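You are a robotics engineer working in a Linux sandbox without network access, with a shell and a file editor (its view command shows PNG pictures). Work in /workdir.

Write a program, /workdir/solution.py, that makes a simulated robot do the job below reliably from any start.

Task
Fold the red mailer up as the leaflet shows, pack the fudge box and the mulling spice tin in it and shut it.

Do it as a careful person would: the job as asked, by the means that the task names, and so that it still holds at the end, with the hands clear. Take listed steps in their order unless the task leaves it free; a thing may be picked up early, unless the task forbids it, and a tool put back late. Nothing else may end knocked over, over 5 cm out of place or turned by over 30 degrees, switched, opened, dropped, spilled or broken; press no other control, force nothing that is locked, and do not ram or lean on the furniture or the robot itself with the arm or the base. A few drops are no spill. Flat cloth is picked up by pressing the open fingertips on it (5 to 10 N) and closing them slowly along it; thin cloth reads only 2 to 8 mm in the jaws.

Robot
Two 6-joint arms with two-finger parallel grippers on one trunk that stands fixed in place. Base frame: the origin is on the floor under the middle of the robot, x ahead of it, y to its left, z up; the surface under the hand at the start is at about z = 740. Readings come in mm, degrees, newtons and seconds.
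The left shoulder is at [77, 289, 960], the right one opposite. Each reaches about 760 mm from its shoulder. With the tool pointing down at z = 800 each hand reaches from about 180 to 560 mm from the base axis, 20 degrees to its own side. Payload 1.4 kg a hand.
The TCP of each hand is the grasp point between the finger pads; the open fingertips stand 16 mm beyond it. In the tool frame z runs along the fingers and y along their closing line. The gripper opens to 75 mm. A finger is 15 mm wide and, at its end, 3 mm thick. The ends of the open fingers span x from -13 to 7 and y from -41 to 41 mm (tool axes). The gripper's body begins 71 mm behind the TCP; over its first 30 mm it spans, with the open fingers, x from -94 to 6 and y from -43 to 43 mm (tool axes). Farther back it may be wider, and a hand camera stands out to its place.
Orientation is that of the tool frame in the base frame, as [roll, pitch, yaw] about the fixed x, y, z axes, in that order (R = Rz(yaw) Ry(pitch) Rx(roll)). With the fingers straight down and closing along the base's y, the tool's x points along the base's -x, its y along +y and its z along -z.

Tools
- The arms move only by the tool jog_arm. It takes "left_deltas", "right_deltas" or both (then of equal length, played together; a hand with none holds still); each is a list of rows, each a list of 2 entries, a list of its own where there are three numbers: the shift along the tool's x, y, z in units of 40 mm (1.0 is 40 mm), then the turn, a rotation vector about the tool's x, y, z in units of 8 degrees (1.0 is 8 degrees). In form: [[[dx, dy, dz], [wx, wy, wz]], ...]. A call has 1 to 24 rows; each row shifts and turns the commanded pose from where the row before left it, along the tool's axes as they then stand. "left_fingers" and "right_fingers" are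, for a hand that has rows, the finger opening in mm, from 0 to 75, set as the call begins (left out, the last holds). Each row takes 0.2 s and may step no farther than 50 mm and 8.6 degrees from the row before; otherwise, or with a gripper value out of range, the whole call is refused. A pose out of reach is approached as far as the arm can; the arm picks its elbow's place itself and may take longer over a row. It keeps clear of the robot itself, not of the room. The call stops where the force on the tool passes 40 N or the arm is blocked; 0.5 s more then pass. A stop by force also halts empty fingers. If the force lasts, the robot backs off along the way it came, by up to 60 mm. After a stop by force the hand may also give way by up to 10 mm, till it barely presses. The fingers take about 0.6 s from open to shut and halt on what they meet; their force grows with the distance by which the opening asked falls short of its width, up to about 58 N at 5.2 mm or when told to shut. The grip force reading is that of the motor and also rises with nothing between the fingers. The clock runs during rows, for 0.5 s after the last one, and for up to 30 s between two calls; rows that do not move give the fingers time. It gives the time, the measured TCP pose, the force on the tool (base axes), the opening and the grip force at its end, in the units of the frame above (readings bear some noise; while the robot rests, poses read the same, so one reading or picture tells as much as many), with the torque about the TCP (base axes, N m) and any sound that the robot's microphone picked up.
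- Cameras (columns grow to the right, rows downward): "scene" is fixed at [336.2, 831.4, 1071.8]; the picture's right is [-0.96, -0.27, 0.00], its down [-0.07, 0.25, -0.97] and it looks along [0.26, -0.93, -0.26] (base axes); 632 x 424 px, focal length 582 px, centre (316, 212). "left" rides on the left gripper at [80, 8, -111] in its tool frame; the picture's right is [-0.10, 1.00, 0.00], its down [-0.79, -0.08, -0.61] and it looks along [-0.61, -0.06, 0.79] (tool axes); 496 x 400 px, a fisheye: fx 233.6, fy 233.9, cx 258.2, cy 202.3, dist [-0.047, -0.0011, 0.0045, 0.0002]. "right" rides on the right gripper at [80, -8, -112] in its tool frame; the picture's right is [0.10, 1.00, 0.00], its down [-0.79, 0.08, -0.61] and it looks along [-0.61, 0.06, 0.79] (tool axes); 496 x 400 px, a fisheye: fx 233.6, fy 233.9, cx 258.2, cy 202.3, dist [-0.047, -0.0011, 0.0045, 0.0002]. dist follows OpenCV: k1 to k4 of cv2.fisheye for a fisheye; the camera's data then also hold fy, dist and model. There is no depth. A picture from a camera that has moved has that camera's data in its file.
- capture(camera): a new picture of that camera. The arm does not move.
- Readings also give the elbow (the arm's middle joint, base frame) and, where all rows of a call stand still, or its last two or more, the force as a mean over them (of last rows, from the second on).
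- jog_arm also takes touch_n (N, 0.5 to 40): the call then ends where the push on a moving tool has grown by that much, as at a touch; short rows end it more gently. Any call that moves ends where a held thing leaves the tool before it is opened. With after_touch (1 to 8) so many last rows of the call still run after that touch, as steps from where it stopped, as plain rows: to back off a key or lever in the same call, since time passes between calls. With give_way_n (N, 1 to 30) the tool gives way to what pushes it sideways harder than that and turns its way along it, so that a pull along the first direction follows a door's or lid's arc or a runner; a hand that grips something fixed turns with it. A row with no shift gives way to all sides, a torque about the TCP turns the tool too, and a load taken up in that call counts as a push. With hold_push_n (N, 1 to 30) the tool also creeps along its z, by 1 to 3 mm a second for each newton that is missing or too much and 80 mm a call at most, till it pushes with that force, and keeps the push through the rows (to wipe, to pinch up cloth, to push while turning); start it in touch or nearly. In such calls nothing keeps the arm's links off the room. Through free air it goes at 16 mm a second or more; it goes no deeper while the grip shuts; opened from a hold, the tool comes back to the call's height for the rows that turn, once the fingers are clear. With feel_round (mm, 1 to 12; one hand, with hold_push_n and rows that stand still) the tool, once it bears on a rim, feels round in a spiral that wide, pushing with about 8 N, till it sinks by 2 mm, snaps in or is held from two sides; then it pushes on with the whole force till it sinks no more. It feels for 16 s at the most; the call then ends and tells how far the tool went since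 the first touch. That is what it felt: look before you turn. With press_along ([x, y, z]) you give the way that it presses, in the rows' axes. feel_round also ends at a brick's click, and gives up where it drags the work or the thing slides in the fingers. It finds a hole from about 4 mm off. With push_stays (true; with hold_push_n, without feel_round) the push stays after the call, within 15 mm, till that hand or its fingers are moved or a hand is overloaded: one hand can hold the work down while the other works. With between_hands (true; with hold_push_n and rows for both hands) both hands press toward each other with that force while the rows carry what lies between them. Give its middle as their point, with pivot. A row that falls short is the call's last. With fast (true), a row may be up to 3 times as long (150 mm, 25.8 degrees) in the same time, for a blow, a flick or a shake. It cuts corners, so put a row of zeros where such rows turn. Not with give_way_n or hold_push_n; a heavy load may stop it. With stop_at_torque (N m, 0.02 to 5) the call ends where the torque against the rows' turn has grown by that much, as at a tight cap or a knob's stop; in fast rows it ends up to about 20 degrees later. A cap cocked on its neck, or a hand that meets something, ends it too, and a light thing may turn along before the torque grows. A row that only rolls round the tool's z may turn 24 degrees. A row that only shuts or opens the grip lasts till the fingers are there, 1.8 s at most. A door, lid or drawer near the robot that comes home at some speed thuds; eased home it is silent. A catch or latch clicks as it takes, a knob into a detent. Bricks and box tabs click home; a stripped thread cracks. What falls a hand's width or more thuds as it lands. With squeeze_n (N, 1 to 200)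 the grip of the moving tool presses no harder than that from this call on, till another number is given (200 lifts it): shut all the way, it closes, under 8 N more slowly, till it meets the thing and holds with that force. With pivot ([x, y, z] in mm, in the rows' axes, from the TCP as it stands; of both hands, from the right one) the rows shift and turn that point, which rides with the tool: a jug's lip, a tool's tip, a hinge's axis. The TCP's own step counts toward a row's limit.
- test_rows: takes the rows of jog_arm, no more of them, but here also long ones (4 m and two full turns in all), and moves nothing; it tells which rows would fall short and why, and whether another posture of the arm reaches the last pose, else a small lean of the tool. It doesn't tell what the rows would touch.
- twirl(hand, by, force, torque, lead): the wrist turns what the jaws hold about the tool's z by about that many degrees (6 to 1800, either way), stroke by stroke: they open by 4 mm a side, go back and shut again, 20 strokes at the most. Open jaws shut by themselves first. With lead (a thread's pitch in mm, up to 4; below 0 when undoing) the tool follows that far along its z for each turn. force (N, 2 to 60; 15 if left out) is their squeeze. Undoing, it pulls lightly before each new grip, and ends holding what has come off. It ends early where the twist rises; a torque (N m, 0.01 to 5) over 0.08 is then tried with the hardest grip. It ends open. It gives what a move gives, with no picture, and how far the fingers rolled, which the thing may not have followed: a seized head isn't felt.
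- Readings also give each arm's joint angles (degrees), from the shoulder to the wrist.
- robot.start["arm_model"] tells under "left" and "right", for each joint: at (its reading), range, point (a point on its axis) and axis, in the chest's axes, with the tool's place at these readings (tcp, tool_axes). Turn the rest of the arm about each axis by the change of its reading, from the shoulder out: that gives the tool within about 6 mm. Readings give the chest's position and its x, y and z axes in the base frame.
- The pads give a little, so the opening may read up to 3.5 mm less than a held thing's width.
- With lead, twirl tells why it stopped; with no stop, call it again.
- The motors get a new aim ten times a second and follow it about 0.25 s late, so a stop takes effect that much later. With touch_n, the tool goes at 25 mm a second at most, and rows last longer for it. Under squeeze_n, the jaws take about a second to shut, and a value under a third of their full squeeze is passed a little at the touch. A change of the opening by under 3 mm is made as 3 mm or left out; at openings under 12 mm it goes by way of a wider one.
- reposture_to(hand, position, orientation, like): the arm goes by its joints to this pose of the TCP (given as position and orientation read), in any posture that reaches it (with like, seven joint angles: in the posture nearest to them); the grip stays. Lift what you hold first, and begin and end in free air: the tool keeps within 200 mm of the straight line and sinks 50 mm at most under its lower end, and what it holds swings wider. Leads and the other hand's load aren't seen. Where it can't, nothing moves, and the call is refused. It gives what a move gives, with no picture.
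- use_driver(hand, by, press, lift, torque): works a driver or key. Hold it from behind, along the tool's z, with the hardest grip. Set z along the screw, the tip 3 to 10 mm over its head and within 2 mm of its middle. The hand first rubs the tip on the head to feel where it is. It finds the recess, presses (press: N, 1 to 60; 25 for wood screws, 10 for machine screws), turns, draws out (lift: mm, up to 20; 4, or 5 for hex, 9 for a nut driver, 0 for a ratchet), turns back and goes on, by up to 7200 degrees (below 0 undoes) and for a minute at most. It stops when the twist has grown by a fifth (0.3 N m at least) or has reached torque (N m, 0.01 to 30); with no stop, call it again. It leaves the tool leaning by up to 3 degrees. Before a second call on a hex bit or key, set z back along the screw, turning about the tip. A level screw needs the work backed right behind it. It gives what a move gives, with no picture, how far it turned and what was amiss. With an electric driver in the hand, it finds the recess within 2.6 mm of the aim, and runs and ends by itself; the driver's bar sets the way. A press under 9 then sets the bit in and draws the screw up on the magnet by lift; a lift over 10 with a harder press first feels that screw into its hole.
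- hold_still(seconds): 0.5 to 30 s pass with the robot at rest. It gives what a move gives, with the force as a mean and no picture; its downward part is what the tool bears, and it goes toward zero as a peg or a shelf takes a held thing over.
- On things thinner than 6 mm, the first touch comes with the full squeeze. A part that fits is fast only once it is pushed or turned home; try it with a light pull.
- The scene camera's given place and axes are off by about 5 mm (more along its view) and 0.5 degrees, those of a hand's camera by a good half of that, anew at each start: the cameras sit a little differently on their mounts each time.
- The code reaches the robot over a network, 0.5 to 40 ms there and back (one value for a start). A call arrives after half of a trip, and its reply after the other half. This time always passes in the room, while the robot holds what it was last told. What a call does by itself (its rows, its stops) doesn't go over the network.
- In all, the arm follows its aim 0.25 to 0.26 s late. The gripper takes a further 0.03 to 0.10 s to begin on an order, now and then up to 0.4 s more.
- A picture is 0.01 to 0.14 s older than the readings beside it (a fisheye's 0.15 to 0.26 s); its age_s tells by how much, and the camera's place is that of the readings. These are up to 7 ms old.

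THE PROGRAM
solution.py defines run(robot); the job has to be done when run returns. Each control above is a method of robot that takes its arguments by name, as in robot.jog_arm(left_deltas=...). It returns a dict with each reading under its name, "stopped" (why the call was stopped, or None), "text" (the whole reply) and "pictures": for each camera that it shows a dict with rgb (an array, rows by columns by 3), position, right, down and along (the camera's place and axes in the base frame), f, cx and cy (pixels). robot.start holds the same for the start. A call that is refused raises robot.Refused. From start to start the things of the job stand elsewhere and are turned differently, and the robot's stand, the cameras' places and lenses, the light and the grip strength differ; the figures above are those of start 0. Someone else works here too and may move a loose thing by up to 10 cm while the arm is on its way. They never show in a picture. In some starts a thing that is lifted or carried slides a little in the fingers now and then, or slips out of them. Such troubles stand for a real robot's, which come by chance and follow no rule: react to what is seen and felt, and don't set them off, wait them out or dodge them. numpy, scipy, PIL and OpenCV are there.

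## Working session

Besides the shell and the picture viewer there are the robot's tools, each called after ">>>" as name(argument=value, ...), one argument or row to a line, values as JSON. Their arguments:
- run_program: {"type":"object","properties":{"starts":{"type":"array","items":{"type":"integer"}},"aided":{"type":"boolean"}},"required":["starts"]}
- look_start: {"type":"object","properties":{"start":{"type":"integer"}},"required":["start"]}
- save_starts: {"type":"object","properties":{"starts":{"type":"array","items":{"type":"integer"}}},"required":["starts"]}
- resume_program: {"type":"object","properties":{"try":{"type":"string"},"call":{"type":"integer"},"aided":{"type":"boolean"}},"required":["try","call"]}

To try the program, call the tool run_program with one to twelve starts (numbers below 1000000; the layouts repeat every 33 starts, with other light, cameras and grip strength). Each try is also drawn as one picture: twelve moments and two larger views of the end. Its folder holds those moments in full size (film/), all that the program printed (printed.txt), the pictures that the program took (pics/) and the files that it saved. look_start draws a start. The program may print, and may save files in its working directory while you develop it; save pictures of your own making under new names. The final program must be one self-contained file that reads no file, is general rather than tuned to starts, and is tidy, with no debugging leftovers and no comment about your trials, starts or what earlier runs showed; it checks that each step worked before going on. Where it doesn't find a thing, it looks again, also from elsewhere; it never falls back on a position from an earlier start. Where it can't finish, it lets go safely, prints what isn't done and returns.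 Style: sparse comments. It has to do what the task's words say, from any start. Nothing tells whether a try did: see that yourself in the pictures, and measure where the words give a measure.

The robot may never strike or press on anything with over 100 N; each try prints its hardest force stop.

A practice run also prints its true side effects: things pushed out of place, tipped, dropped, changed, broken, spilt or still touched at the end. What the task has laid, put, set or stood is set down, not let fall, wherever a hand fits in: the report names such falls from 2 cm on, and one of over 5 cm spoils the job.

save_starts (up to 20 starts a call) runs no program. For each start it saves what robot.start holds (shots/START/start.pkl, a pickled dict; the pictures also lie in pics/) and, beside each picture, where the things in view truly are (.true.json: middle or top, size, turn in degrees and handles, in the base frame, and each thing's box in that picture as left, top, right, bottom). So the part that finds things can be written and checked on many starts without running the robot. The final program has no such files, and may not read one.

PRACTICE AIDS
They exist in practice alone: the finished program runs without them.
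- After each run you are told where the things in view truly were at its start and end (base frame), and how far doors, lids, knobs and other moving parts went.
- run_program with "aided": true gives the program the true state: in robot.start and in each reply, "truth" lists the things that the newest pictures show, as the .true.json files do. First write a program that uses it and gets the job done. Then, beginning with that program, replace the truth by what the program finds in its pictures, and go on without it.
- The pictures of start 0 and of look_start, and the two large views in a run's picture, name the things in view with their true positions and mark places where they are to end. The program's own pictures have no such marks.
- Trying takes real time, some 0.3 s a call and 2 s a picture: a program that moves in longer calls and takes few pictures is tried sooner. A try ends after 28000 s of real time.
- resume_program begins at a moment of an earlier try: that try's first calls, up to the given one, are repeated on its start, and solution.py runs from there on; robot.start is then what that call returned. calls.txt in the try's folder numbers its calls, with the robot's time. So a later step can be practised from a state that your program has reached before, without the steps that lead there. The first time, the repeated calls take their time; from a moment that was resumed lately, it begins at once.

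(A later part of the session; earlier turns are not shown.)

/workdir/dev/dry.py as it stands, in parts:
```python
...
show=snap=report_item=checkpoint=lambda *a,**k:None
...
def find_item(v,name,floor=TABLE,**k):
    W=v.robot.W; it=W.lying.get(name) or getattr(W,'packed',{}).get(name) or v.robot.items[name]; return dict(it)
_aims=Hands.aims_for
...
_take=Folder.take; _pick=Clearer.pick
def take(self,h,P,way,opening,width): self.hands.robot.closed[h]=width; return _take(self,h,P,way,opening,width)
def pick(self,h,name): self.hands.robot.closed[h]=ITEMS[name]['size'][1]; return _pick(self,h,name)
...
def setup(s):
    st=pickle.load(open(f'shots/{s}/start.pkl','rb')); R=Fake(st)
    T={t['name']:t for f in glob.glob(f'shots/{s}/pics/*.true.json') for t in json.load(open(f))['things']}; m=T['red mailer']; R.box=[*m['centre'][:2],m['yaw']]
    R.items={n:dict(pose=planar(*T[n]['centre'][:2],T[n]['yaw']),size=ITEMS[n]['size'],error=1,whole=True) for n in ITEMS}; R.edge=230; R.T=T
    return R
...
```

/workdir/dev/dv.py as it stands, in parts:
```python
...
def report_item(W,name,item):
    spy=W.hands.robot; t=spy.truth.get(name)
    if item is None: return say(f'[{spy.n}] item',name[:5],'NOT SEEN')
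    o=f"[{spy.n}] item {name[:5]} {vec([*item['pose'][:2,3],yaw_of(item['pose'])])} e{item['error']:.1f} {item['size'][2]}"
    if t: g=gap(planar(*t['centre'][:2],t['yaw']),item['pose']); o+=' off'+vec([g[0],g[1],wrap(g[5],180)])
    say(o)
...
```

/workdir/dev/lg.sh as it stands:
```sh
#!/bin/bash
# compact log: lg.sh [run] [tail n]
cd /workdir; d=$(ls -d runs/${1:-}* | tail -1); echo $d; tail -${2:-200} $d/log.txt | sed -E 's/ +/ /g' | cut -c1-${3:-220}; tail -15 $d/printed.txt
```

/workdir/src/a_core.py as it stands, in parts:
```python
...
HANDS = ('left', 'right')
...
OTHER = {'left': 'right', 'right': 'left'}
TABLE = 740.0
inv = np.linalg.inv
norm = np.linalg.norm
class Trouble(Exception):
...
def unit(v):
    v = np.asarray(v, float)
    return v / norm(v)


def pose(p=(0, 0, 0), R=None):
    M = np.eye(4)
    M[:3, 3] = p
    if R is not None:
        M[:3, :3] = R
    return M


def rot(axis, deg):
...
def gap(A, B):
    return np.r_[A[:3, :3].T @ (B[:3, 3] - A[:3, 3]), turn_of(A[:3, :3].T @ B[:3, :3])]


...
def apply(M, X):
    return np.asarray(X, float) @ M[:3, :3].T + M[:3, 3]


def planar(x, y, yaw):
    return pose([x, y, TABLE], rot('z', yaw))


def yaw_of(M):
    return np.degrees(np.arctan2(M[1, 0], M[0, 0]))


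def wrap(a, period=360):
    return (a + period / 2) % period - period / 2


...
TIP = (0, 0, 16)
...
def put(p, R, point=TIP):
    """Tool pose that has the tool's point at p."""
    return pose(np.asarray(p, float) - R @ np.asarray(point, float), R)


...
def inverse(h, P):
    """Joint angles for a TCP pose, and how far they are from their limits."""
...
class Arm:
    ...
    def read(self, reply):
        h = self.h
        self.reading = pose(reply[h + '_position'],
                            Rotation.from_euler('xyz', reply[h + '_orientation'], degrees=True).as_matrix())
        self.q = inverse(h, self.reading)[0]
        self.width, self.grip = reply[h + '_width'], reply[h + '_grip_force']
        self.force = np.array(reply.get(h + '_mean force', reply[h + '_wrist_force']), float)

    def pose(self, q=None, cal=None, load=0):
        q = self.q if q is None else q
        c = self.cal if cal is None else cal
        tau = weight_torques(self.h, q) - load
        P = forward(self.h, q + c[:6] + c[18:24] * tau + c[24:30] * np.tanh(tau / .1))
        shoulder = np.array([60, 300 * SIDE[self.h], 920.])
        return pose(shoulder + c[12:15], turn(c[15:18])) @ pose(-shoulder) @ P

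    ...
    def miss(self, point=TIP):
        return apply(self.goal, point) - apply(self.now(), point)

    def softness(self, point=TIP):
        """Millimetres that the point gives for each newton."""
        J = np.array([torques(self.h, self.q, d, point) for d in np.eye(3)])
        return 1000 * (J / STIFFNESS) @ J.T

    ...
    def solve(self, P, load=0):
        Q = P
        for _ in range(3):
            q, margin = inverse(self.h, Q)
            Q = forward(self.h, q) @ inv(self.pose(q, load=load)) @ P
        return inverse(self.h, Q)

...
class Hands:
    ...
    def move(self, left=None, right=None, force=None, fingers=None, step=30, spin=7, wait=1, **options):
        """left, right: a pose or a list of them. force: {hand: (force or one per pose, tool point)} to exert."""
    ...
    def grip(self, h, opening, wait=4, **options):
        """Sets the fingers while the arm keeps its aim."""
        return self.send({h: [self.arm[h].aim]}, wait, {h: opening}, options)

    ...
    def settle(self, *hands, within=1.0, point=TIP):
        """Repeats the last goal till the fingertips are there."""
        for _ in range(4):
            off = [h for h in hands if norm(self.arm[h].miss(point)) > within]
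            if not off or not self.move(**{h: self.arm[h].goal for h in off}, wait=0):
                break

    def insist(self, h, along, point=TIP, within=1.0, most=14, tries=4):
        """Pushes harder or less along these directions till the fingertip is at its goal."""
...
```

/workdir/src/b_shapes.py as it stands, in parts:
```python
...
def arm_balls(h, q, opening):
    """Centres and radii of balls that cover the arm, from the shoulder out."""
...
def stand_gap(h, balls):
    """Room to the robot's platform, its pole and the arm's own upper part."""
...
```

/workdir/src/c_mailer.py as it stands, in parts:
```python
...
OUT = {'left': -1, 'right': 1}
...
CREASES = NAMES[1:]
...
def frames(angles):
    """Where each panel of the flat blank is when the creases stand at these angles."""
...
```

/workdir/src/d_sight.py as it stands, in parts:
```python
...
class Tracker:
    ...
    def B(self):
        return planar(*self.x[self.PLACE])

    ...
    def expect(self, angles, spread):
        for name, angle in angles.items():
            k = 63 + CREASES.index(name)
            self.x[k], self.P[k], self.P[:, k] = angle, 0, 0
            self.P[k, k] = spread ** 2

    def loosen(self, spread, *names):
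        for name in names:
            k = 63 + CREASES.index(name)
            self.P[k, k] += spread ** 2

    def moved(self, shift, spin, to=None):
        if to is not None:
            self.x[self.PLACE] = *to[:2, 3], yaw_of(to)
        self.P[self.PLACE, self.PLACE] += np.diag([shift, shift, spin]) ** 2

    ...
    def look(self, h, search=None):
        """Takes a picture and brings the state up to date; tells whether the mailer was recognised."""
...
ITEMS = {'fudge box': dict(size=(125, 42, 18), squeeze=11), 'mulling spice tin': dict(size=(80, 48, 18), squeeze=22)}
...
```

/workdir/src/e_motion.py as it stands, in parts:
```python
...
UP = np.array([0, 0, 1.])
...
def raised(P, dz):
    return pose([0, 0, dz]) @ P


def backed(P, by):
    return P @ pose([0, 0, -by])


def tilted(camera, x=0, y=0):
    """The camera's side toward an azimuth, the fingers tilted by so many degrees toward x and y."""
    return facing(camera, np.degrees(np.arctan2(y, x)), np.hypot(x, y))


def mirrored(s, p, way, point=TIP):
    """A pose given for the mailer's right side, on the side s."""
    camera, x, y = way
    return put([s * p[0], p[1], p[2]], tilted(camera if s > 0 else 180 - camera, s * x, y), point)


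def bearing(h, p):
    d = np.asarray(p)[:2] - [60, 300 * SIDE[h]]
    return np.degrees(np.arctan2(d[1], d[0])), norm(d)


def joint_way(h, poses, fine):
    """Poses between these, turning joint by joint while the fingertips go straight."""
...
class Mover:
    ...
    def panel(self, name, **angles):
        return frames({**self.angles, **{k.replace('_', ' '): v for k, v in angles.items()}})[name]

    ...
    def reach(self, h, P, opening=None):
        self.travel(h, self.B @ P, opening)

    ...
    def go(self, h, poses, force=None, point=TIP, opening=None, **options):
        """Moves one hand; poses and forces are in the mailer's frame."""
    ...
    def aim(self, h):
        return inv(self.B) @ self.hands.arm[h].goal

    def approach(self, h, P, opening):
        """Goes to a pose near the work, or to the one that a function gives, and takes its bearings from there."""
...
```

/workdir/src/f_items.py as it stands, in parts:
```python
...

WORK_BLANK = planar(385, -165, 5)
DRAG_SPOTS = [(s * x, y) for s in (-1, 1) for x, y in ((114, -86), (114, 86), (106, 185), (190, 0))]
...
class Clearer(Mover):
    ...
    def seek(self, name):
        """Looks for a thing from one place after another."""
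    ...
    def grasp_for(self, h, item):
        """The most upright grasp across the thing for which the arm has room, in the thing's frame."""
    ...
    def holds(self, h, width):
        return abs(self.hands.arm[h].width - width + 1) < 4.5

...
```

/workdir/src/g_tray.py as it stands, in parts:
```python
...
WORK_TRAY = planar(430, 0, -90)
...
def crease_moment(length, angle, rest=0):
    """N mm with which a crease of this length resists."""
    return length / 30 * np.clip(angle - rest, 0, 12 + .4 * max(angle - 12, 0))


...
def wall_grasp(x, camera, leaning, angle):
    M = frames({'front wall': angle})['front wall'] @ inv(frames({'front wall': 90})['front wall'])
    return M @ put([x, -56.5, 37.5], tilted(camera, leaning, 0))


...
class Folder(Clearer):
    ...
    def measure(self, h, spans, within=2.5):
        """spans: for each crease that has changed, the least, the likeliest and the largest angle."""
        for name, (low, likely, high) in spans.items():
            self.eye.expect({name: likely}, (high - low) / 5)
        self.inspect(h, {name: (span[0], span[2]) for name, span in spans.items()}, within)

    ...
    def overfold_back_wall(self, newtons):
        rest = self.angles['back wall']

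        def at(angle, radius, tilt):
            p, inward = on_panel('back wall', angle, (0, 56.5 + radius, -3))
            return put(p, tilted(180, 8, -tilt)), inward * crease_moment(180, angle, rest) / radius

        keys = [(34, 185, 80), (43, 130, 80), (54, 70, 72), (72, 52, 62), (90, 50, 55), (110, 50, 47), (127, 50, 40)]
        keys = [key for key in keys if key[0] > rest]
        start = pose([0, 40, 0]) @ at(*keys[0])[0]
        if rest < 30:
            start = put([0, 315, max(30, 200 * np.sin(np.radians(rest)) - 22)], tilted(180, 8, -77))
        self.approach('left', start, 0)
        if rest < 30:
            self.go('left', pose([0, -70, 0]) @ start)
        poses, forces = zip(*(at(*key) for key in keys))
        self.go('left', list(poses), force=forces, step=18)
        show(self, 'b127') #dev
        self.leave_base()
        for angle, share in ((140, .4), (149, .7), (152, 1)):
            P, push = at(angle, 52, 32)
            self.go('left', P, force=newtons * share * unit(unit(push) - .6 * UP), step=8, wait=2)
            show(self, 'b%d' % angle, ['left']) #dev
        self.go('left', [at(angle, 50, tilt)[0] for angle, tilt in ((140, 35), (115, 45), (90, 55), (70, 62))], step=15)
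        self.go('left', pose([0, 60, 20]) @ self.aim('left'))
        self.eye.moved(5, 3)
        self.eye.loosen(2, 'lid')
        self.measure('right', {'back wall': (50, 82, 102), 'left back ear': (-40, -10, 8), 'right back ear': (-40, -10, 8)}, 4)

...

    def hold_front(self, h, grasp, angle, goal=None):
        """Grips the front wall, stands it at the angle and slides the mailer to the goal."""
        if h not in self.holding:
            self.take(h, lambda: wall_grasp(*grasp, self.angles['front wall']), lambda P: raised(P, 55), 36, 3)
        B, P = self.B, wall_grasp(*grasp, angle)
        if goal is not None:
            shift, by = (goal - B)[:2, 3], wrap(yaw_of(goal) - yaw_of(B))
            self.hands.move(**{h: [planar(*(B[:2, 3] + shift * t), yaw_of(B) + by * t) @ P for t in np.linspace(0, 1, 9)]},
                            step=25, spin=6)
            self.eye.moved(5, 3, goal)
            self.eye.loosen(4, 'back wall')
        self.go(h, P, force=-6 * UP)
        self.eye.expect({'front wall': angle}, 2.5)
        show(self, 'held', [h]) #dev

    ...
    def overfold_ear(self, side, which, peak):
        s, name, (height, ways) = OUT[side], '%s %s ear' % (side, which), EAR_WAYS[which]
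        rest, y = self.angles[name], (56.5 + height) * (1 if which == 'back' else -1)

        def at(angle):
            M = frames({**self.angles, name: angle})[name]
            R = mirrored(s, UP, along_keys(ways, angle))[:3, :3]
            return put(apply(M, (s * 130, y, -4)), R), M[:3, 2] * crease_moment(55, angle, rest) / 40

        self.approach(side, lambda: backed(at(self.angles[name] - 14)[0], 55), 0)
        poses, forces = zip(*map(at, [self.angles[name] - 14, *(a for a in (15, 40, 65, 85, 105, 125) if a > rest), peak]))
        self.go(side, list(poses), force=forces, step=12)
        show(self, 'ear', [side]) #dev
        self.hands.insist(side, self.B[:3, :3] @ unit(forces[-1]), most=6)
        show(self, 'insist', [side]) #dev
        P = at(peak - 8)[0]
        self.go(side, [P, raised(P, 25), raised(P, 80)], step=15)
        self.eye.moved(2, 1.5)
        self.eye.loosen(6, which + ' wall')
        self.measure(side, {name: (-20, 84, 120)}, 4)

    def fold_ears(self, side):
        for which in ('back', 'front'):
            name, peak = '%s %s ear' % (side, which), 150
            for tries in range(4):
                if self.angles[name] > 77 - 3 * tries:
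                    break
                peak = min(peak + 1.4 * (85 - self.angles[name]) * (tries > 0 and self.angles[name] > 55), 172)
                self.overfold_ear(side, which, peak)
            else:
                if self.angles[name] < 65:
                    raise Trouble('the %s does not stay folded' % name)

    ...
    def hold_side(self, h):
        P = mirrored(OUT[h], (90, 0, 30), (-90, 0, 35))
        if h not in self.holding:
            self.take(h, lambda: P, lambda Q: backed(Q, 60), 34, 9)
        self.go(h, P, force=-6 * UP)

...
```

```bash
cd /workdir; sed -n 253p src/g_tray.py; dev/lg.sh
```

```text
        self.go(side, [P, raised(P, 25), raised(P, 80)], step=15)
runs/065_start2
[73] look r ok 152/3/171 s4 d[-1.3 0.1 0.1 0.1 0.0 0.0] | [0.5 -0.8 -0.3]
[81] pinched r:[-29 -52 5] e[1 -1 2] f[0 0 -18] w69.4 g10 | | [0.6 -2.1 -0.2]
[82] rolled r:[-28 -54 5] e[1 -2 2] f[0 0 -18] w58.3 g17 | F=51 | [0.6 0.9 -0.2]
[85] look r ok 159/1/167 s1 d[-0.6 -0.1 0.4 0.0 0.1 0.1] F=23~1(22) | [0.9 0.4 -0.2]
[87] look r ok 135/0/158 s3 d[-0.9 0.9 0.8 -0.1 0.2 -0.2] | [1.3 0.0 0.0]
[92] pinched r:[-31 -54 5] e[-1 0 2] f[0 0 -18] w64.0 g14 | F=22 | [1.7 -3.3 0.1]
[93] rolled r:[-30 -56 5] e[1 -2 2] f[0 0 -18] w53.7 g10 | F=76 | [1.7 -2.4 0.1]
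[96] look r ok 151/0/161 s3 d[2.5 1.3 -0.4 0.2 -0.2 0.2] F=37~1(36) | [1.5 -0.6 -0.2]
CHECKPOINT lift_front_wall 065_start2 96 t=160 cpu=2 {'jog': (21, 57), 'cap': (4, 3)} [375 -161 2] F=36
[98] look r ok 134/1/139 s7 d[1.9 -0.6 -1.3 0.1 0.1 -0.1] | [0.4 0.6 -0.1]
[103] pinched r:[106 50 8] e[2 1 4] f[0 0 -20] w68.3 g14 | | [0.5 1.8 0.2]
[104] rolled r:[105 53 4] e[-1 3 0] f[0 0 -20] w55.9 g15 | B=51 rbe=8 | [0.3 0.1 0.0]
[110] look l ok 182/13/225 s3 d[0.0 1.2 1.4 0.1 0.3 -0.1] B=18~0(18) | [1.1 1.6 0.3]
[112] look l ok 119/0/247 s1 d[0.7 1.6 0.6 0.2 0.0 0.0] | [1.0 1.8 0.1]
[114] b127 l:[-3 26 40] e[-3 -4 -4] f[0 -6 -4] w0.0 g44 r:[-2 -28 7] e[-3 1 3] f[0 0 -16] w0.0 g44 | B=132 rbe=0 | [1.0 1.8 0.2]
[116] b140 l:[-5 23 27] e[-5 3 -11] f[0 -4 -9] w0.0 g45 | B=136 | [0.5 -9.5 0.7]
[117] b149 l:[-5 19 26] e[-5 5 -7] f[0 -6 -16] w0.0 g45 | B=140 lbe=-6 rbe=-6 | [0.5 -9.7 0.7]
[118] b152 l:[-6 17 25] e[-6 5 -5] f[0 -7 -23] w0.0 g45 | B=143 lbe=-13 rbe=-13 | [0.6 -9.6 0.7]
[122] look r ok 147/0/163 s20 d[15.2 -18.1 0.6 -0.8 -0.9 1.0] B=79~1(78) lbe=1~1(-1) rbe=-1~1(-1) | [2.7 -4.0 -0.3]
[127] look l ok 117/0/121 s10 d[2.3 0.9 -3.6 0.0 0.1 -0.1] | [1.8 -1.3 -0.2]
[128] b127 l:[-3 28 40] e[-3 -2 -4] f[0 -5 -3] w0.0 g44 r:[-1 -28 6] e[-1 1 3] f[0 0 -16] w0.0 g44 | B=128 lbe=-1 rbe=-1 | [1.8 -1.2 -0.2]
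[130] b140 l:[-7 29 22] e[-7 9 -17] f[0 -5 -11] w0.0 g45 | B=136 | [1.8 -8.8 0.5]
[131] b149 l:[-7 25 20] e[-7 11 -12] f[0 -7 -20] w0.0 g44 | B=140 lbe=-7 rbe=-7 | [1.8 -8.9 0.5]
[132] b152 l:[-10 25 17] e[-10 13 -13] f[0 -9 -29] w0.0 g45 | B=144 lbe=-14 rbe=-14 | [1.7 -8.9 0.5]
[136] look r ok 143/4/161 s21 d[9.8 -22.0 1.8 -0.7 -0.3 0.4] B=81~1(81) lbe=-0~1(-2) rbe=-2~1(-2) | [2.8 -4.4 0.0]
CHECKPOINT fold_back_wall 065_start2 136 t=233 cpu=5 {'jog': (55, 182), 'cap': (10, 8)} [378 -207 4] B=81 F=35 lbe=-2 rbe=-2
[138] look r ok 117/2/154 s6 d[1.5 0.4 0.4 0.0 0.0 0.0] | [3.0 -3.6 0.1]
[140] look l ok 79/2/84 s4 d[1.4 0.2 -1.6 0.1 0.0 0.0] | [2.3 -2.3 0.1]
[143] f45 l:[8 65 5] e[-2 2 -3] f[0 -1 0] w0.0 g44 r:[28 -103 29] e[3 -5 5] f[0 1 0] w0.0 g45 | F=38 | [2.1 4.0 2.1]
[144] f60 l:[8 66 4] e[-2 3 -3] f[0 -3 0] w0.0 g45 r:[26 -87 43] e[1 -5 11] f[0 3 0] w0.0 g44 | B=83 F=58 | [2.1 4.4 2.2]
[145] f90 l:[10 64 6] e[0 1 -1] f[0 -5 0] w0.0 g44 r:[25 -54 47] e[0 7 2] f[0 5 0] w0.0 g45 | B=87 F=95 | [2.6 3.1 2.0] tilt1
[146] f120 l:[10 63 7] e[0 0 -1] f[0 -6 0] w0.0 g44 r:[26 -28 42] e[1 8 -2] f[0 6 -3] w0.0 g45 | B=91 F=131 | [3.2 3.7 2.6] tilt4
[147] f135 l:[10 63 7] e[0 0 -1] f[0 -5 0] w0.0 g44 r:[25 -26 33] e[0 -1 -5] f[0 5 -5] w0.0 g44 | B=93 F=136 | [3.3 2.9 2.7]
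[148] f142 l:[10 63 7] e[0 0 -1] f[0 -5 0] w0.0 g44 r:[26 -24 33] e[1 -7 -3] f[0 3 -8] w0.0 g45 | F=138 lfe=-4 rfe=-4 | [3.4 2.8 2.7]
[149] f148 l:[10 63 7] e[0 0 -1] f[0 -5 0] w0.0 g45 r:[26 -22 31] e[1 -8 -1] f[0 6 -16] w0.0 g44 | F=142 lfe=-10 rfe=-10 | [3.4 2.8 2.7]
[153] look r ok 323/1/366 s5 d[3.7 6.0 7.5 0.3 -0.7 0.3] F=78~1(78) lfe=-0~1(-1) rfe=-2~1(-1) | [2.8 -1.1 -0.4]
CHECKPOINT fold_front_wall 065_start2 153 t=257 cpu=7 {'jog': (69, 222), 'cap': (13, 10)} [379 -218 5] B=81 F=78 lbe=-2 lfe=-1 rbe=-2 rfe=-1?
[156] look r ok 135/7/236 s5 d[0.8 0.0 0.7 0.2 0.2 -0.3] | [2.5 0.0 -0.1]
[161] took r:[20 -64 38] e[0 0 1] w2.7 g28 | | [2.4 1.1 0.0]
[163] held r:[22 -63 37] e[2 0 0] f[0 0 -6] w2.7 g28 | B=75 F=80 | [3.9 1.9 0.0]
[169] look l ok 197/10/236 s7 d[0.5 -2.1 -5.3 0.2 0.0 0.0] | [-0.7 2.7 -0.3]
[172] took l:[-40 -61 35] e[0 2 -2] w2.7 g29 | | [-0.7 1.8 0.1]
[174] held l:[-40 -60 36] e[0 -1 -1] f[0 0 -6] w2.7 g29 | F=86 | [-4.6 2.4 0.6]
[176] look r ok 227/6/295 s4 d[-2.2 -0.5 -7.6 -0.7 -0.3 0.2] | [1.5 1.5 -0.1]
[178] ear r:[50 48 34] e[-8 11 9] f[-2 3 -1] w0.0 g45 | B=65 rbe=157 | [1.7 1.4 -0.2]
[180] insist r:[58 38 25] e[0 0 0] f[0 0 0] w0.0 g44 | rbe=146 | [1.7 1.5 -0.2]
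[183] look r ok 283/10/313 s10 d[0.1 -0.1 1.1 -0.1 0.1 0.1] rbe=84~21(83) | [1.2 1.9 0.0]
[185] look r ok 272/22/313 s3 d[0.8 -0.2 -0.1 0.0 0.1 0.0] rbe=85~1(83) | [0.9 1.6 0.0]
[187] look r ok 275/0/298 s2 d[0.0 -0.1 -0.2 -0.1 -0.1 0.0] | [1.0 1.5 -0.1]
[188] ear r:[54 -44 40] e[-4 -10 1] f[-2 -3 0] w0.0 g45 | rbe=83 rfe=172 | [1.0 1.5 -0.1]
[192] insist r:[58 -33 39] e[0 2 1] f[0 0 0] w0.0 g44 | rfe=154 | [1.1 1.5 -0.1]
[194] look r ok 277/0/279 s2 d[0.4 -0.3 0.6 0.0 0.0 0.0] rfe=90~1(90) | [0.4 1.6 -0.2]
Traceback (most recent call last):
 File "solution.py", line 1821, in run
 f(); checkpoint(W,f.__name__)
 ~~~~~~~~~~^^^^^^^^^^^^^^
 File "solution.py", line 1807, in checkpoint
 pickle.dump(dict(W=skip(W.__dict__,'hands','eye'),H=skip(H.__dict__,'robot','arm'),arm={h:a.__dict__ for h,a in H.arm.items()},T=skip(W.eye.__dict__,'hands','view'),n=spy.n,truth=spy.truth),open(f'cp_{name}.pkl','wb'))
 ~~~~~~~~~~~^^^^^^^^^^^^^^^^^^^^^^^^^^^^^^^^^^^^^^^^^^^^^^^^^^^^^^^^^^^^^^^^^^^^^^^^^^^^^^^^^^^^^^^^^^^^^^^^^^^^^^^^^^^^^^^^^^^^^^^^^^^^^^^^^^^^^^^^^^^^^^^^^^^^^^^^^^^^^^^^^^^^^^^^^^^^^^^^^^^^^^^^^^^^^^^^^^^^^^^^^^^^^^^
AttributeError: Can't get local object 'Folder.hold_front.<locals>.<lambda>'
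```

```bash
cd /workdir; python - <<'EOF'
p='/workdir/src/g_tray.py'; s=open(p).read()
def rep(a,b):
    global s
    assert s.count(a)==1,(s.count(a),a); s=s.replace(a,b)
old=s[s.index("    def take(self"):s.index("    def hold_front(")]
rep(old,'''    def take(self, h, grasp, way_out, opening, width):
        """Grips the mailer where the function grasp says, coming against way_out (tool axes)."""
        for _ in range(3):
            self.approach(h, lambda: grasp() @ pose(way_out), opening)
            self.go(h, grasp(), step=15)
            self.hands.settle(h, within=1.5)
            self.hands.grip(h, 0, wait=7, squeeze_n=30)
            show(self, 'took', [h]) #dev
            held = -2.5 < self.hands.arm[h].width - width < 2
            self.holding[h], self.eye.rocking = way_out, .4
            self.eye.moved(1.5, 1)
            if held:
                return
            self.let_go(h)
            self.eye.moved(6, 3)
        raise Trouble('the %s hand gets no hold of the mailer' % h)

    def let_go(self, h):
        if h in self.holding:
            self.go(h, self.aim(h), wait=0)
            self.hands.grip(h, 34, squeeze_n=200)
            self.go(h, self.aim(h) @ pose(self.holding.pop(h)))
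            self.eye.rocking = .4 if self.holding else .1
            self.eye.moved(1.5, 1)

''')
rep("""self.take(h, lambda: wall_grasp(*grasp, self.angles['front wall']), lambda P: raised(P, 55), 36, 3)""",
    """self.take(h, lambda: wall_grasp(*grasp, self.angles['front wall']), 55 * wall_grasp(*grasp, 90)[2, :3], 36, 3)""")
rep("lambda: P, lambda Q: backed(Q, 60), 34, 9)","lambda: P, -60 * UP, 34, 9)")
rep("""        poses, forces = zip(*(at(*key) for key in keys))
        self.go('left', list(poses), force=forces, step=18)
""","""        poses, forces = zip(*(at(*key) for key in keys))
        steep = unit([0, -.35, -1])
        self.go('left', [*poses, poses[-1]], force=[*forces, 1.15 * norm(forces[-1]) * steep], step=18)
""")
rep("""        for angle, share in ((140, .4), (149, .7), (152, 1)):
            P, push = at(angle, 52, 32)
            self.go('left', P, force=newtons * share * unit(unit(push) - .6 * UP), step=8, wait=2)
""","""        for angle, share in ((138, .45), (144, .7), (148, 1)):
            self.go('left', at(angle, 54, 32)[0], force=newtons * share * steep, step=8, wait=2)
""")
rep("(90, 50, 55), (110, 50, 47), (127, 50, 40)]","(90, 52, 55), (110, 53, 47), (127, 54, 40)]")
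rep("""        self.eye.moved(5, 3)
        self.eye.loosen(2, 'lid')""","""        self.eye.moved(8, 3, self.B @ pose([0, -18, 0]))
        self.eye.loosen(2, 'lid')""")
rep("""        self.hands.insist(side, self.B[:3, :3] @ unit(forces[-1]), most=6)
        show(self, 'insist', [side]) #dev
""","""        way = self.B[:3, :3] @ unit(forces[-1])
        if self.hands.arm[side].miss() @ way > 2:
            self.hands.insist(side, way, most=6)
            show(self, 'insist', [side]) #dev
""")
rep("name, peak = '%s %s ear' % (side, which), 150","name, peak = '%s %s ear' % (side, which), 153")
open(p,'w').write(s)
p='/workdir/src/f_items.py'; s=open(p).read()
rep("WORK_BLANK = planar(385, -165, 5)","WORK_BLANK = planar(385, -155, 5)")
open(p,'w').write(s)
EOF
cat > src/h_lid.py <<'EOF'


# ---------------------------------------------------------------- packing and shutting

WORK_LID = planar(410, -40, -25)
TUCK_REST = 54
WING_WAY = [  # the wing's angle, place of the pushing fingertip along and before the lid, opening
    (15, 120, 8, 12), (35, 115, 24, 29), (55, 106, 34, 39), (75, 95, 40, 45), (95, 80, 41, 46), (115, 65, 38, 43),
    (135, 54, 30, 35), (150, 48, 22, 26), (165, 45, 13, 15)]
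SHUT_WAY = [(10, 66), (22, 76), (32, 84), (40, 94), (45, 104), (50, 112), (55, 115), (59, 115), (63, 114), (67, 112)]


class Packer(Folder):
    """Packs the tray and shuts its lid."""

    def __init__(self, robot):
        super().__init__(robot)
        self.packed = {}

    def find_in_tray(self, h, name, floor):
        """Tells whether the thing is seen to lie in the tray."""
        s = OUT[h]
        for p, way in (((10, -12, 105), (0, 0, 9)), ((0, -20, 120), (-90, 0, 12)), ((-20, -12, 100), (0, -15, 15))):
            with suppress(Trouble):
                self.reach(h, mirrored(s, p, way), 75)
            self.eye.look(h)
            for level in sorted({floor, 3}, reverse=True):
                item = find_item(self.eye.view, name, TABLE + level)
                report_item(self, name, item) #dev
                if item and (np.abs((place := inv(self.B) @ item['pose'])[:2, 3]) < [70, 45]).all():
                    self.packed[name] = dict(item, place=place)
                    return True
        return False

    def pack(self, name):
        h, below = self.hand_for[name], list(self.packed.values())
        s, floor = OUT[h], 3 + sum(item['size'][2] for item in below)
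        x, y = np.clip(below[0]['place'][:2, 3], [-30, -16], [30, 8]) if below else (0, 3)
        for _ in range(4):
            G, item = self.pick(h, name)
            width = item['size'][1]
            M = pose([x, y, floor + width / 13], rot('x', 9) @ rot('z', 180 * (s * G[0, 0] < 0)))
            start, Q = item['pose'] @ G, M @ G
            high = self.B @ raised(Q, 92 - floor)
            beside = self.B @ pose([s * 190, -20, 0]) @ Q
            way = [raised(start, 12), *joint_way(h, [raised(start, 12), raised(beside, 15 - floor)], 30)]
            way += [raised(beside, 92 - floor), high, self.B @ raised(Q, 25)]
            carried = self.hands.move(**{h: way}) and self.holds(h, width)
            self.packed[name] = dict(item, pose=self.B @ M, place=M) #dev
            del self.packed[name] #dev
            show(self, 'above', [h]) #dev
            if carried:
                self.hands.settle(h, within=2)
                self.go(h, raised(Q, -1), step=6)
                show(self, 'down', [h]) #dev
            self.hands.grip(h, width + 7, squeeze_n=200)
            P = self.aim(h)
            self.go(h, [raised(P, 30), raised(P, max(35, 120 - P[2, 3]))])
            self.eye.moved(2, 1)
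            if self.find_in_tray(h, name, floor):
                return self.rest(h)
            self.seek(name)
        raise Trouble('the %s does not get into the mailer' % name)

    def pack_both(self):
        self.rest(*HANDS)
        for name in ITEMS:
            if name not in self.packed:
                self.pack(name)

    def tuck_grasp(self, h, lid=None, tuck=None):
        s, angles = OUT[h], self.angles
        M = self.panel('tuck flap', lid=angles['lid'] if lid is None else lid,
                       tuck_flap=angles['tuck flap'] if tuck is None else tuck)
        z = -unit([s * .62, .78, 0])
        x = np.array([-s * z[1], s * z[0], 0])
        return M @ put([s * 42, 250, 1.5], np.column_stack([x, np.cross(z, x), z]))

    def hold_tuck(self, h):
        if h not in self.holding:
            self.take(h, lambda: self.tuck_grasp(h), -60 * UP, 40, 3)

    def fold_tuck(self):
        if self.angles['tuck flap'] > 40:
            return
        self.hold_front('left', (-40, 180, 42), 90, WORK_TRAY)
        self.hold_tuck('right')
        rest, turns = self.angles['lid'], np.array([20, 45, 70, 95, 115])
        lids = rest + (-35 - rest) * turns / 115
        self.go('right', [self.tuck_grasp('right', lid, tuck) for lid, tuck in zip(lids, turns)],
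                force=[-self.panel('lid', lid=lid)[:3, 2] * (crease_moment(154, tuck) + crease_moment(164, -lid)) / 110
                       for lid, tuck in zip(lids, turns)])
        show(self, 'tuck', ['right']) #dev
        self.go('right', [self.tuck_grasp('right', -20, 80), self.tuck_grasp('right', 0, TUCK_REST)])
        show(self, 'back', ['right']) #dev
        self.eye.expect({'lid': 0, 'tuck flap': TUCK_REST}, 5)
        self.eye.moved(3, 2)

    def overfold_wing(self, side):
        s, name = OUT[side], side + ' lid wing'
        R = mirrored(s, UP, (183, -70, -2))[:3, :3]
        tip = lambda opening: (0, np.sign(R[:, 1] @ self.panel('lid')[:3, 2]) * opening / 2, 16)
        at = lambda x, before, opening: put(apply(self.panel('lid'), (s * x, 180, 1.5 + before)), R, tip(opening))
        self.approach(side, lambda: backed(at(120, -20, 0), 45), 0)
        self.go(side, at(120, -20, 0))
        normal, rest = self.panel('lid')[:3, 2], self.angles[name]
        for angle, x, before, opening in WING_WAY:
            push = frames({**self.angles, name: angle})[name][:3, 2] * crease_moment(99, angle, rest) / 38
            push -= normal * (push @ normal) * np.clip((angle - 95) / 30, 0, 1)
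            self.go(side, at(x, before, opening), force=push, point=tip(opening), opening=opening, step=10, wait=2)
            show(self, 'w%d' % angle, [side], tip(opening)) #dev
        self.hands.grip(side, 0, squeeze_n=25)
        show(self, 'pinch', [side]) #dev
        for x, before, opening in ((52, 32, 40), (70, 50, 58), (98, 54, 62)):
            self.go(side, at(x, before, opening), opening=opening, step=15, wait=2, squeeze_n=200)
        self.go(side, backed(self.aim(side), 55))
        self.eye.moved(3, 2)
        self.eye.loosen(3, 'lid', 'tuck flap')
        self.measure(side, {name: (-10, 92, 125)}, 4)

    def fold_wings(self):
        for side in HANDS:
            name, holder = side + ' lid wing', OTHER[side]
            if self.angles[name] > 75:
                continue
            if holder not in self.holding:
                self.let_go(side)
                self.rest(side)
                self.eye.loosen(5, 'lid', 'tuck flap')
                self.hold_tuck(holder)
            self.go(holder, self.tuck_grasp(holder, 0), force=-7 * UP)
            self.eye.expect({'lid': 0}, 4)
            self.let_go(side)
            for _ in range(3):
                self.overfold_wing(side)
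                if self.angles[name] > 75:
                    break
            else:
                raise Trouble('the %s does not stay folded' % name)
        for h in HANDS:
            self.let_go(h)
        self.eye.loosen(5, 'lid', 'tuck flap')

    def turn_for_shutting(self):
        off = gap(self.B, WORK_LID)
        if norm(off[:2]) > 25 or abs(off[5]) > 12:
            self.rest('right')
            self.hold_front('left', (-40, 180, 42), 90, WORK_LID)
            self.let_go('left')

    def guiding(self, lid, tuck, tilt=None, off=0):
        """One fingertip on the tuck flap and the other on or over the lid; gives the pose and the opening."""
        on_tuck = apply(self.panel('tuck flap', lid=lid, tuck_flap=tuck), (0, 262, -off))
        if lid < 36:
            tilt = np.interp(lid, (0, 10, 32), (20, 16, 4))
            R = tilted(180, max(0, tilt - 10), tilt)
            return put(on_tuck, R, (0, -30 * np.sign(R[1, 1]), 16)), 60
        span = apply(self.panel('lid', lid=lid), (0, 193, -3 * (lid < 43))) - on_tuck
        return put(on_tuck + span / 2, tilted(180, 0, np.degrees(np.arctan2(span[2], span[1])))), norm(span)

    def guide_tuck_in(self, stop):
        hands, R = self.hands, self.B[:3, :3]
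        lid_rest, tuck_rest = self.angles['lid'], self.angles['tuck flap']
        extra = {h: np.zeros(3) for h in HANDS}
        for lid, tuck in [(lid_rest, tuck_rest)] + [key for key in SHUT_WAY if key[0] > lid_rest + 3]:
            P, opening = self.guiding(lid, tuck)
            on_tuck = 4.5 * (tuck - tuck_rest) / 33
            on_lid = (.8 * crease_moment(164, lid - lid_rest) - on_tuck * (33 + 109.6 * np.cos(np.radians(tuck)))) / 74
            push = .8 * R @ (on_tuck * self.panel('tuck flap', lid=lid, tuck_flap=tuck)[:3, 2]
                             + max(0, on_lid) * (lid > 35) * self.panel('lid', lid=lid)[:3, 2])
            back = -R[:, 1] * max(0, push @ R[:, 1] - 1.5)
            for _ in range(3 if lid > 42 else 1):
                hands.move(left=self.B @ stop, right=self.B @ P, fingers={'right': opening}, step=10,
                           force={'right': (push + extra['right'], TIP), 'left': (back + extra['left'], TIP)})
                show(self, 'c%d/%d' % (lid, tuck)) #dev
                for h, arm in hands.arm.items():
                    if norm(arm.miss()) > 1.5:
                        extra[h] += .75 * np.linalg.solve(arm.softness(), arm.miss())
                        extra[h] *= min(1, 10 / norm(extra[h]))
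                if norm(hands.arm['right'].miss()) < 2.5:
                    break

    def press_lid(self, stop):
        R = tilted(180, 0, 3)
        tip = (0, 31 * np.sign(R[1, 1]), 16)
        on_lid = lambda lid: put(apply(self.panel('lid', lid=lid), (0, 195, 0)), R, tip)
        self.hands.move(left=self.B @ stop, right=self.B @ on_lid(70), force={'right': (-2 * UP, TIP)}, fingers={'right': 62}, step=5)
        for lid, newtons in ((76, 3), (84, 4), (90, 6), (90, 12)):
            self.go('right', on_lid(lid), force=-newtons * UP, point=tip, step=6, wait=2)
            show(self, 'p%d' % lid, ['right']) #dev
        self.go('right', [raised(on_lid(90), z) for z in (8, 40, 90)], step=15)

    def shut(self):
        for _ in range(4):
            if self.angles['lid'] > 86:
                return
            self.turn_for_shutting()
            self.approach('right', lambda: self.guiding(self.angles['lid'], self.angles['tuck flap'], off=25)[0], 60)
            stop = put((0, 58, 35), tilted(180, 0, -55))
            self.approach('left', pose([0, 30, 12]) @ stop, 0)
            self.go('left', stop, step=10)
            self.guide_tuck_in(stop)
            self.press_lid(stop)
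            self.go('left', pose([0, 50, 30]) @ stop)
            self.eye.moved(4, 2)
            self.eye.expect({'left lid wing': 90, 'right lid wing': 90}, 3)
            self.measure('right', {'lid': (30, 88, 94), 'tuck flap': (30, 88, 110)}, 30)
        raise Trouble('the lid does not stay shut')
EOF
sed -i "s/    W=v.robot.W; it=W.lying.get(name) or getattr(W,'packed',{}).get(name) or v.robot.items\[name\]; return dict(it)/    W=v.robot.W; it=W.lying.get(name) or v.robot.items[name]\n    return dict(it,pose=W.B@pose([0,3,floor-TABLE])) if floor>TABLE else dict(it)/" dev/dry.py
python - <<'EOF'
p='/workdir/src/h_lid.py'; s=open(p).read()
s=s.replace("""            self.packed[name] = dict(item, pose=self.B @ M, place=M) #dev
            del self.packed[name] #dev
""","")
open(p,'w').write(s)
EOF
timeout 500 python dev/dry.py 2 | tail -22
```

```text
fold_tuck t=463 n=239 pics=54 cpu=10 {'joint': (7, 'take:187')}
fold_wings t=551 n=291 pics=59 cpu=13 {'joint': (8, 'overfold_wing:108')}
turn_for_shutting t=570 n=300 pics=60 cpu=13 {}
    travel right lack 15 ends 59 10
    travel left lack 19 ends 17 14
Traceback (most recent call last):
  File "/workdir/dev/dry.py", line 72, in <module>
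    f()
    ~^^
  File "src/h_lid.py", line 198, in shut
    self.approach('left', pose([0, 30, 12]) @ stop, 0)
    ~~~~~~~~~~~~~^^^^^^^^^^^^^^^^^^^^^^^^^^^^^^^^^^^^^
  File "src/e_motion.py", line 141, in approach
    self.reach(h, wanted(), opening)
    ~~~~~~~~~~^^^^^^^^^^^^^^^^^^^^^^
  File "src/e_motion.py", line 116, in reach
    self.travel(h, self.B @ P, opening)
    ~~~~~~~~~~~^^^^^^^^^^^^^^^^^^^^^^^^
  File "src/e_motion.py", line 110, in travel
    raise Trouble('the %s hand finds no clear way' % h)
Trouble: the left hand finds no clear way
```

```bash
cd /workdir; python - <<'EOF'
p='/workdir/src/h_lid.py'; s=open(p).read()
a="""            self.approach('right', lambda: self.guiding(self.angles['lid'], self.angles['tuck flap'], off=25)[0], 60)
"""
s=s.replace(a,"")
s=s.replace("""            self.go('left', stop, step=10)
            self.guide_tuck_in""",a+"""            self.go('left', stop, step=10)
            self.guide_tuck_in""")
s=s.replace("def guiding(self, lid, tuck, tilt=None, off=0)","def guiding(self, lid, tuck, off=0)")
open(p,'w').write(s)
EOF
timeout 500 python dev/dry.py 2 | tail -12; timeout 560 python dev/dry.py -1 $(seq 0 32) 2>&1 | grep -v "^    drag" | cut -c1-200
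```

```text
fold_back_wall t=174 n=92 pics=28 cpu=4 {'joint': (11, 'overfold_back_wall:116')}
fold_front_wall t=194 n=106 pics=31 cpu=5 {}
fold_right_ears t=245 n=128 pics=37 cpu=6 {'arms': (-18, 'overfold_ear:254')}
fold_left_ears t=285 n=144 pics=42 cpu=8 {'arms': (-18, 'overfold_ear:254')}
fold_left_side t=330 n=173 pics=46 cpu=8 {}
fold_right_side t=385 n=207 pics=50 cpu=9 {}
pack_both t=438 n=229 pics=52 cpu=10 {}
fold_tuck t=463 n=239 pics=54 cpu=10 {'joint': (7, 'take:187')}
fold_wings t=551 n=291 pics=59 cpu=13 {'joint': (8, 'overfold_wing:108')}
turn_for_shutting t=570 n=300 pics=60 cpu=13 {}
    look right ['lid', 'tuck flap'] promise 6.6
shut t=604 n=323 pics=63 cpu=17 {'joint': (0, 'shut:202')}
start 0 [ 498.   41. -127.]
t=105 n=48 pics=19 cpu=2 {'joint': (8, 'close_look:97')}
start 1 [428.  37. -15.]
t=77 n=35 pics=11 cpu=1 {}
start 2 [394.  55. -88.]
t=96 n=47 pics=18 cpu=1 {'joint': (9, 'survey:51'), 'arms': (11, 'drag:204')}
start 3 [446.  32. -70.]
t=93 n=45 pics=17 cpu=1 {'joint': (9, 'survey:51'), 'arms': (11, 'drag:204')}
start 4 [490.  75.  66.]
t=94 n=45 pics=17 cpu=1 {'joint': (5, 'survey:51')}
start 5 [ 306.  -35. -109.]
t=86 n=41 pics=14 cpu=1 {'joint': (11, 'close_look:97')}
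start 6 [288.  59. -86.]
t=85 n=40 pics=14 cpu=1 {'arms': (11, 'drag:204')}
start 7 [ 457.  -36. -147.]
    travel left lack 0 ends 26 5
t=119 n=55 pics=21 cpu=2 {'arms': (2, 'drag:191')}
start 8 [389.  14. -95.]
t=102 n=48 pics=19 cpu=2 {'arms': (11, 'drag:204')}
start 9 [363. -49. -92.]
t=105 n=48 pics=19 cpu=2 {'arms': (11, 'drag:204')}
start 10 [248. -20. -66.]
t=80 n=39 pics=14 cpu=1 {}
start 11 [434. -18.  97.]
}) and self.holds(h, item['size'][1]):
       ~~~~~~~~~~~~~~~^^^^^^^^^^^^^^^^^^^^^^^^^^^^^^^^^^^^^^
  File "src/a_core.py", line 338, in move
    aims[h], heading[h] = self.aims_for(h, poses[h], pushes, point)
                          ~~~~~~~~~~~~~^^^^^^^^^^^^^^^^^^^^^^^^^^^^
  File "/workdir/dev/dry.py", line 54, in aims_for
    def aims_for(self,h,poses,pushes,point): self.arm[h].drag*=0; return _aims(self,h,poses,0*pushes,point)
                                                                         ~~~~~^^^^^^^^^^^^^^^^^^^^^^^^^^^^^
  File "src/a_core.py", line 364, in aims_for
    raise Trouble('a pose is out of the %s arm\'s reach' % h)
Trouble: a pose is out of the left arm's reach

t=42 n=14 pics=10 cpu=1 {'joint': (10, 'close_look:97')}
start 12 [ 420.   40. -130.]
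t=104 n=48 pics=19 cpu=2 {}
start 13 [406.  78. -74.]
t=96 n=45 pics=17 cpu=2 {'arms': (11, 'drag:204')}
start 14 [438. -72. -73.]
t=107 n=47 pics=18 cpu=2 {'arms': (11, 'drag:204')}
start 15 [435. -56. -91.]
t=104 n=48 pics=18 cpu=2 {'joint': (9, 'survey:51'), 'arms': (11, 'drag:204')}
start 16 [288.  16. -71.]
t=85 n=40 pics=14 cpu=1 {'joint': (11, 'survey:51'), 'arms': (11, 'drag:204')}
start 17 [406. -27. -52.]
t=104 n=48 pics=19 cpu=2 {'joint': (9, 'survey:51'), 'arms': (11, 'drag:204')}
start 18 [416.  15. 114.]
t=99 n=43 pics=16 cpu=2 {'joint': (3, 'drag:204')}
start 19 [333.  66. -84.]
t=91 n=42 pics=16 cpu=1 {'stand': (5, 'pick:136'), 'arms': (11, 'drag:204')}
start 20 [ 409.   15. -121.]
 fingers={h: 36}, step=20)
    ~~~~~~~~~~~~~~~^^^^^^^^^^^^^^^^^^^^^^^^^^^^^^^^^^^^^^^^^^^^^^^^^^^^^
  File "src/a_core.py", line 338, in move
    aims[h], heading[h] = self.aims_for(h, poses[h], pushes, point)
                          ~~~~~~~~~~~~~^^^^^^^^^^^^^^^^^^^^^^^^^^^^
  File "/workdir/dev/dry.py", line 54, in aims_for
    def aims_for(self,h,poses,pushes,point): self.arm[h].drag*=0; return _aims(self,h,poses,0*pushes,point)
                                                                         ~~~~~^^^^^^^^^^^^^^^^^^^^^^^^^^^^^
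  File "src/a_core.py", line 364, in aims_for
    raise Trouble('a pose is out of the %s arm\'s reach' % h)
Trouble: a pose is out of the left arm's reach

t=35 n=11 pics=10 cpu=1 {}
start 21 [ 329.   63. -110.]
t=105 n=43 pics=16 cpu=2 {'joint': (10, 'survey:51')}
start 22 [ 369.    4. -116.]
t=102 n=48 pics=19 cpu=2 {'joint': (10, 'survey:51')}
start 23 [452.  82.  20.]
t=68 n=32 pics=10 cpu=1 {}
start 24 [ 369.   59. -117.]
t=116 n=52 pics=19 cpu=2 {'joint': (9, 'survey:51')}
start 25 [ 390.  -30. -142.]
    travel left lack 0 ends 27 6
t=110 n=54 pics=22 cpu=2 {'joint': (10, 'survey:51'), 'arms': (3, 'drag:191')}
start 26 [417. -93. -55.]
t=102 n=47 pics=18 cpu=2 {'joint': (6, 'survey:51'), 'arms': (11, 'drag:204')}
start 27 [ 426. -223.  -36.]
t=95 n=45 pics=17 cpu=1 {'arms': (11, 'drag:204')}
start 28 [ 391.  -90. -112.]
t=106 n=48 pics=18 cpu=2 {}
start 29 [555.  67.  75.]
fingers={h: 36}, step=20)
    ~~~~~~~~~~~~~~~^^^^^^^^^^^^^^^^^^^^^^^^^^^^^^^^^^^^^^^^^^^^^^^^^^^^^
  File "src/a_core.py", line 338, in move
    aims[h], heading[h] = self.aims_for(h, poses[h], pushes, point)
                          ~~~~~~~~~~~~~^^^^^^^^^^^^^^^^^^^^^^^^^^^^
  File "/workdir/dev/dry.py", line 54, in aims_for
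    def aims_for(self,h,poses,pushes,point): self.arm[h].drag*=0; return _aims(self,h,poses,0*pushes,point)
                                                                         ~~~~~^^^^^^^^^^^^^^^^^^^^^^^^^^^^^
  File "src/a_core.py", line 364, in aims_for
    raise Trouble('a pose is out of the %s arm\'s reach' % h)
Trouble: a pose is out of the right arm's reach

t=43 n=18 pics=8 cpu=1 {}
start 30 [ 363. -114.   26.]
t=68 n=33 pics=11 cpu=1 {}
start 31 [451.  15.  84.]
t=106 n=48 pics=19 cpu=2 {}
start 32 [ 363. -140.  -94.]
t=102 n=48 pics=18 cpu=2 {'joint': (8, 'survey:58'), 'arms': (11, 'drag:204')}
```

```bash
cd /workdir; cat > dev/t30.py <<'EOF'
import sys; sys.argv=['x']; __name__='m'; exec(open('/workdir/dev/dry.py').read())
for s in range(33):
    R=setup(s); W=R.W=Packer(R); W.eye.x[60:63]=R.box; W.eye.P*=0; W.lying=dict(R.items); o=''
    for n,h in zip(ITEMS,HANDS):
        it=R.items[n]; az,far=bearing(h,it['pose'][:3,3]); G=W.grasp_for(h,it)
        if far>520 or G is None: o+=f" {h[0]} {it['pose'][:2,3]} far {far:.0f} rel {wrap(yaw_of(it['pose'])-az,180):.0f} "+('RAKE' if G is None else 'tilt %.0f'%np.degrees(np.arccos(-G[2,2])))
    if o: print(s,o)
W.eye.x[63:]=0; W.eye.expect({**{n:90 for n in CREASES},'lid':0,'tuck flap':54},1)
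for x,y,yaw in product((380,400,420),(-80,-40,0),(-10,-20,-30)):
    B=planar(x,y,yaw); stop=put((0,58,35),tilted(180,0,-55)); G=B@wall_grasp(-40,180,42,90); q,m=inverse('left',G)
    print(x,y,yaw,'stop',[round(inverse('left',B@P)[1]) for P in (stop,pose([0,30,12])@stop,pose([0,50,30])@stop)],'R',min(round(inverse('right',B@W.guiding(*k)[0])[1]) for k in [(0,54)]+SHUT_WAY),'grasp',round(m),round(stand_gap('left',arm_balls('left',q,30))),inverse('left',B@stop)[0])
EOF
python dev/t30.py
```

```text
0  r [ 609. -400.] far 558 rel -13 tilt 24
4  r [ 602. -286.] far 542 rel -38 tilt 24
10  r [ 588. -215.] far 535 rel 3 tilt 24
11  l [654. 241.] far 597 rel -64 tilt 37 r [ 601. -340.] far 542 rel -55 tilt 24
15  l [579. 220.] far 525 rel 45 tilt 24
18  l [670. 291.] far 610 rel -2 tilt 36 r [ 621. -313.] far 561 rel -74 tilt 14
20  l [673. 166.] far 627 rel -43 RAKE
24  l [632. 348.] far 574 rel -81 RAKE
28  l [663. 187.] far 613 rel -5 tilt 36
29  r [ 697. -209.] far 643 rel -72 RAKE
380 -80 -10 stop [36, 34, 34] R 22 grasp 54 -13 [25. 52. 94. 14. 38. 24.]
380 -80 -20 stop [33, 32, 29] R 22 grasp 60 -13 [25. 62. 74. 38. 35.  8.]
380 -80 -30 stop [8, 3, -4] R 23 grasp 65 -8 [26. 77. 42. 67. 35. -7.]
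380 -40 -10 stop [34, 33, 33] R 18 grasp 55 -13 [20. 51. 97. 19. 36. 17.]
380 -40 -20 stop [33, 33, 29] R 19 grasp 61 -13 [20. 60. 77. 43. 35.  1.]
380 -40 -30 stop [12, 7, -1] R 20 grasp 55 -8 [ 22.  74.  49.  69.  36. -15.]
380 0 -10 stop [33, 33, 33] R 13 grasp 57 -13 [14. 50. 98. 26. 35.  8.]
380 0 -20 stop [33, 30, 23] R 14 grasp 52 -13 [16. 60. 78. 49. 35. -8.]
380 0 -30 stop [15, 5, -4] R 15 grasp 45 -8 [ 17.  72.  53.  73.  37. -22.]
400 -80 -10 stop [35, 34, 34] R 19 grasp 54 7 [24. 56. 87. 19. 37. 23.]
400 -80 -20 stop [24, 22, 19] R 20 grasp 61 7 [24. 66. 64. 44. 35.  7.]
400 -80 -30 stop [-2, -7, -10] R 20 grasp 67 12 [25. 91. 14. 83. 35. -9.]
400 -40 -10 stop [34, 33, 33] R 15 grasp 56 7 [19. 54. 90. 24. 36. 15.]
400 -40 -20 stop [28, 24, 21] R 16 grasp 62 7 [19. 65. 67. 49. 35. -1.]
400 -40 -30 stop [2, -6, -10] R 17 grasp 57 12 [ 21.  84.  29.  81.  36. -16.]
400 0 -10 stop [33, 33, 33] R 9 grasp 58 7 [14. 54. 90. 30. 35.  7.]
400 0 -20 stop [29, 24, 17] R 10 grasp 54 7 [15. 64. 69. 54. 35. -9.]
400 0 -30 stop [5, -11, -15] R 12 grasp 48 12 [ 16.  80.  37.  82.  37. -23.]
420 -80 -10 stop [35, 34, 34] R 16 grasp 50 27 [23. 59. 79. 24. 37. 21.]
420 -80 -20 stop [14, 12, 9] R 16 grasp 62 27 [23. 72. 52. 52. 35.  5.]
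420 -80 -30 stop [-12, -17, -20] R 17 grasp 69 32 [ 24.  91.  14.  84.  35. -11.]
420 -40 -10 stop [34, 33, 33] R 11 grasp 58 27 [18. 58. 82. 29. 36. 14.]
420 -40 -20 stop [18, 14, 10] R 12 grasp 64 27 [19. 70. 56. 56. 35. -2.]
420 -40 -30 stop [-8, -13, -18] R 13 grasp 60 32 [ 20.  91.  14.  89.  36. -17.]
420 0 -10 stop [33, 33, 33] R 3 grasp 59 27 [13. 57. 83. 35. 35.  6.]
420 0 -20 stop [19, 14, 10] R 5 grasp 57 27 [ 14.  69.  58.  61.  35. -10.]
420 0 -30 stop [-6, -11, -16] R 7 grasp 51 32 [ 16.  91.  14.  94.  37. -24.]
```

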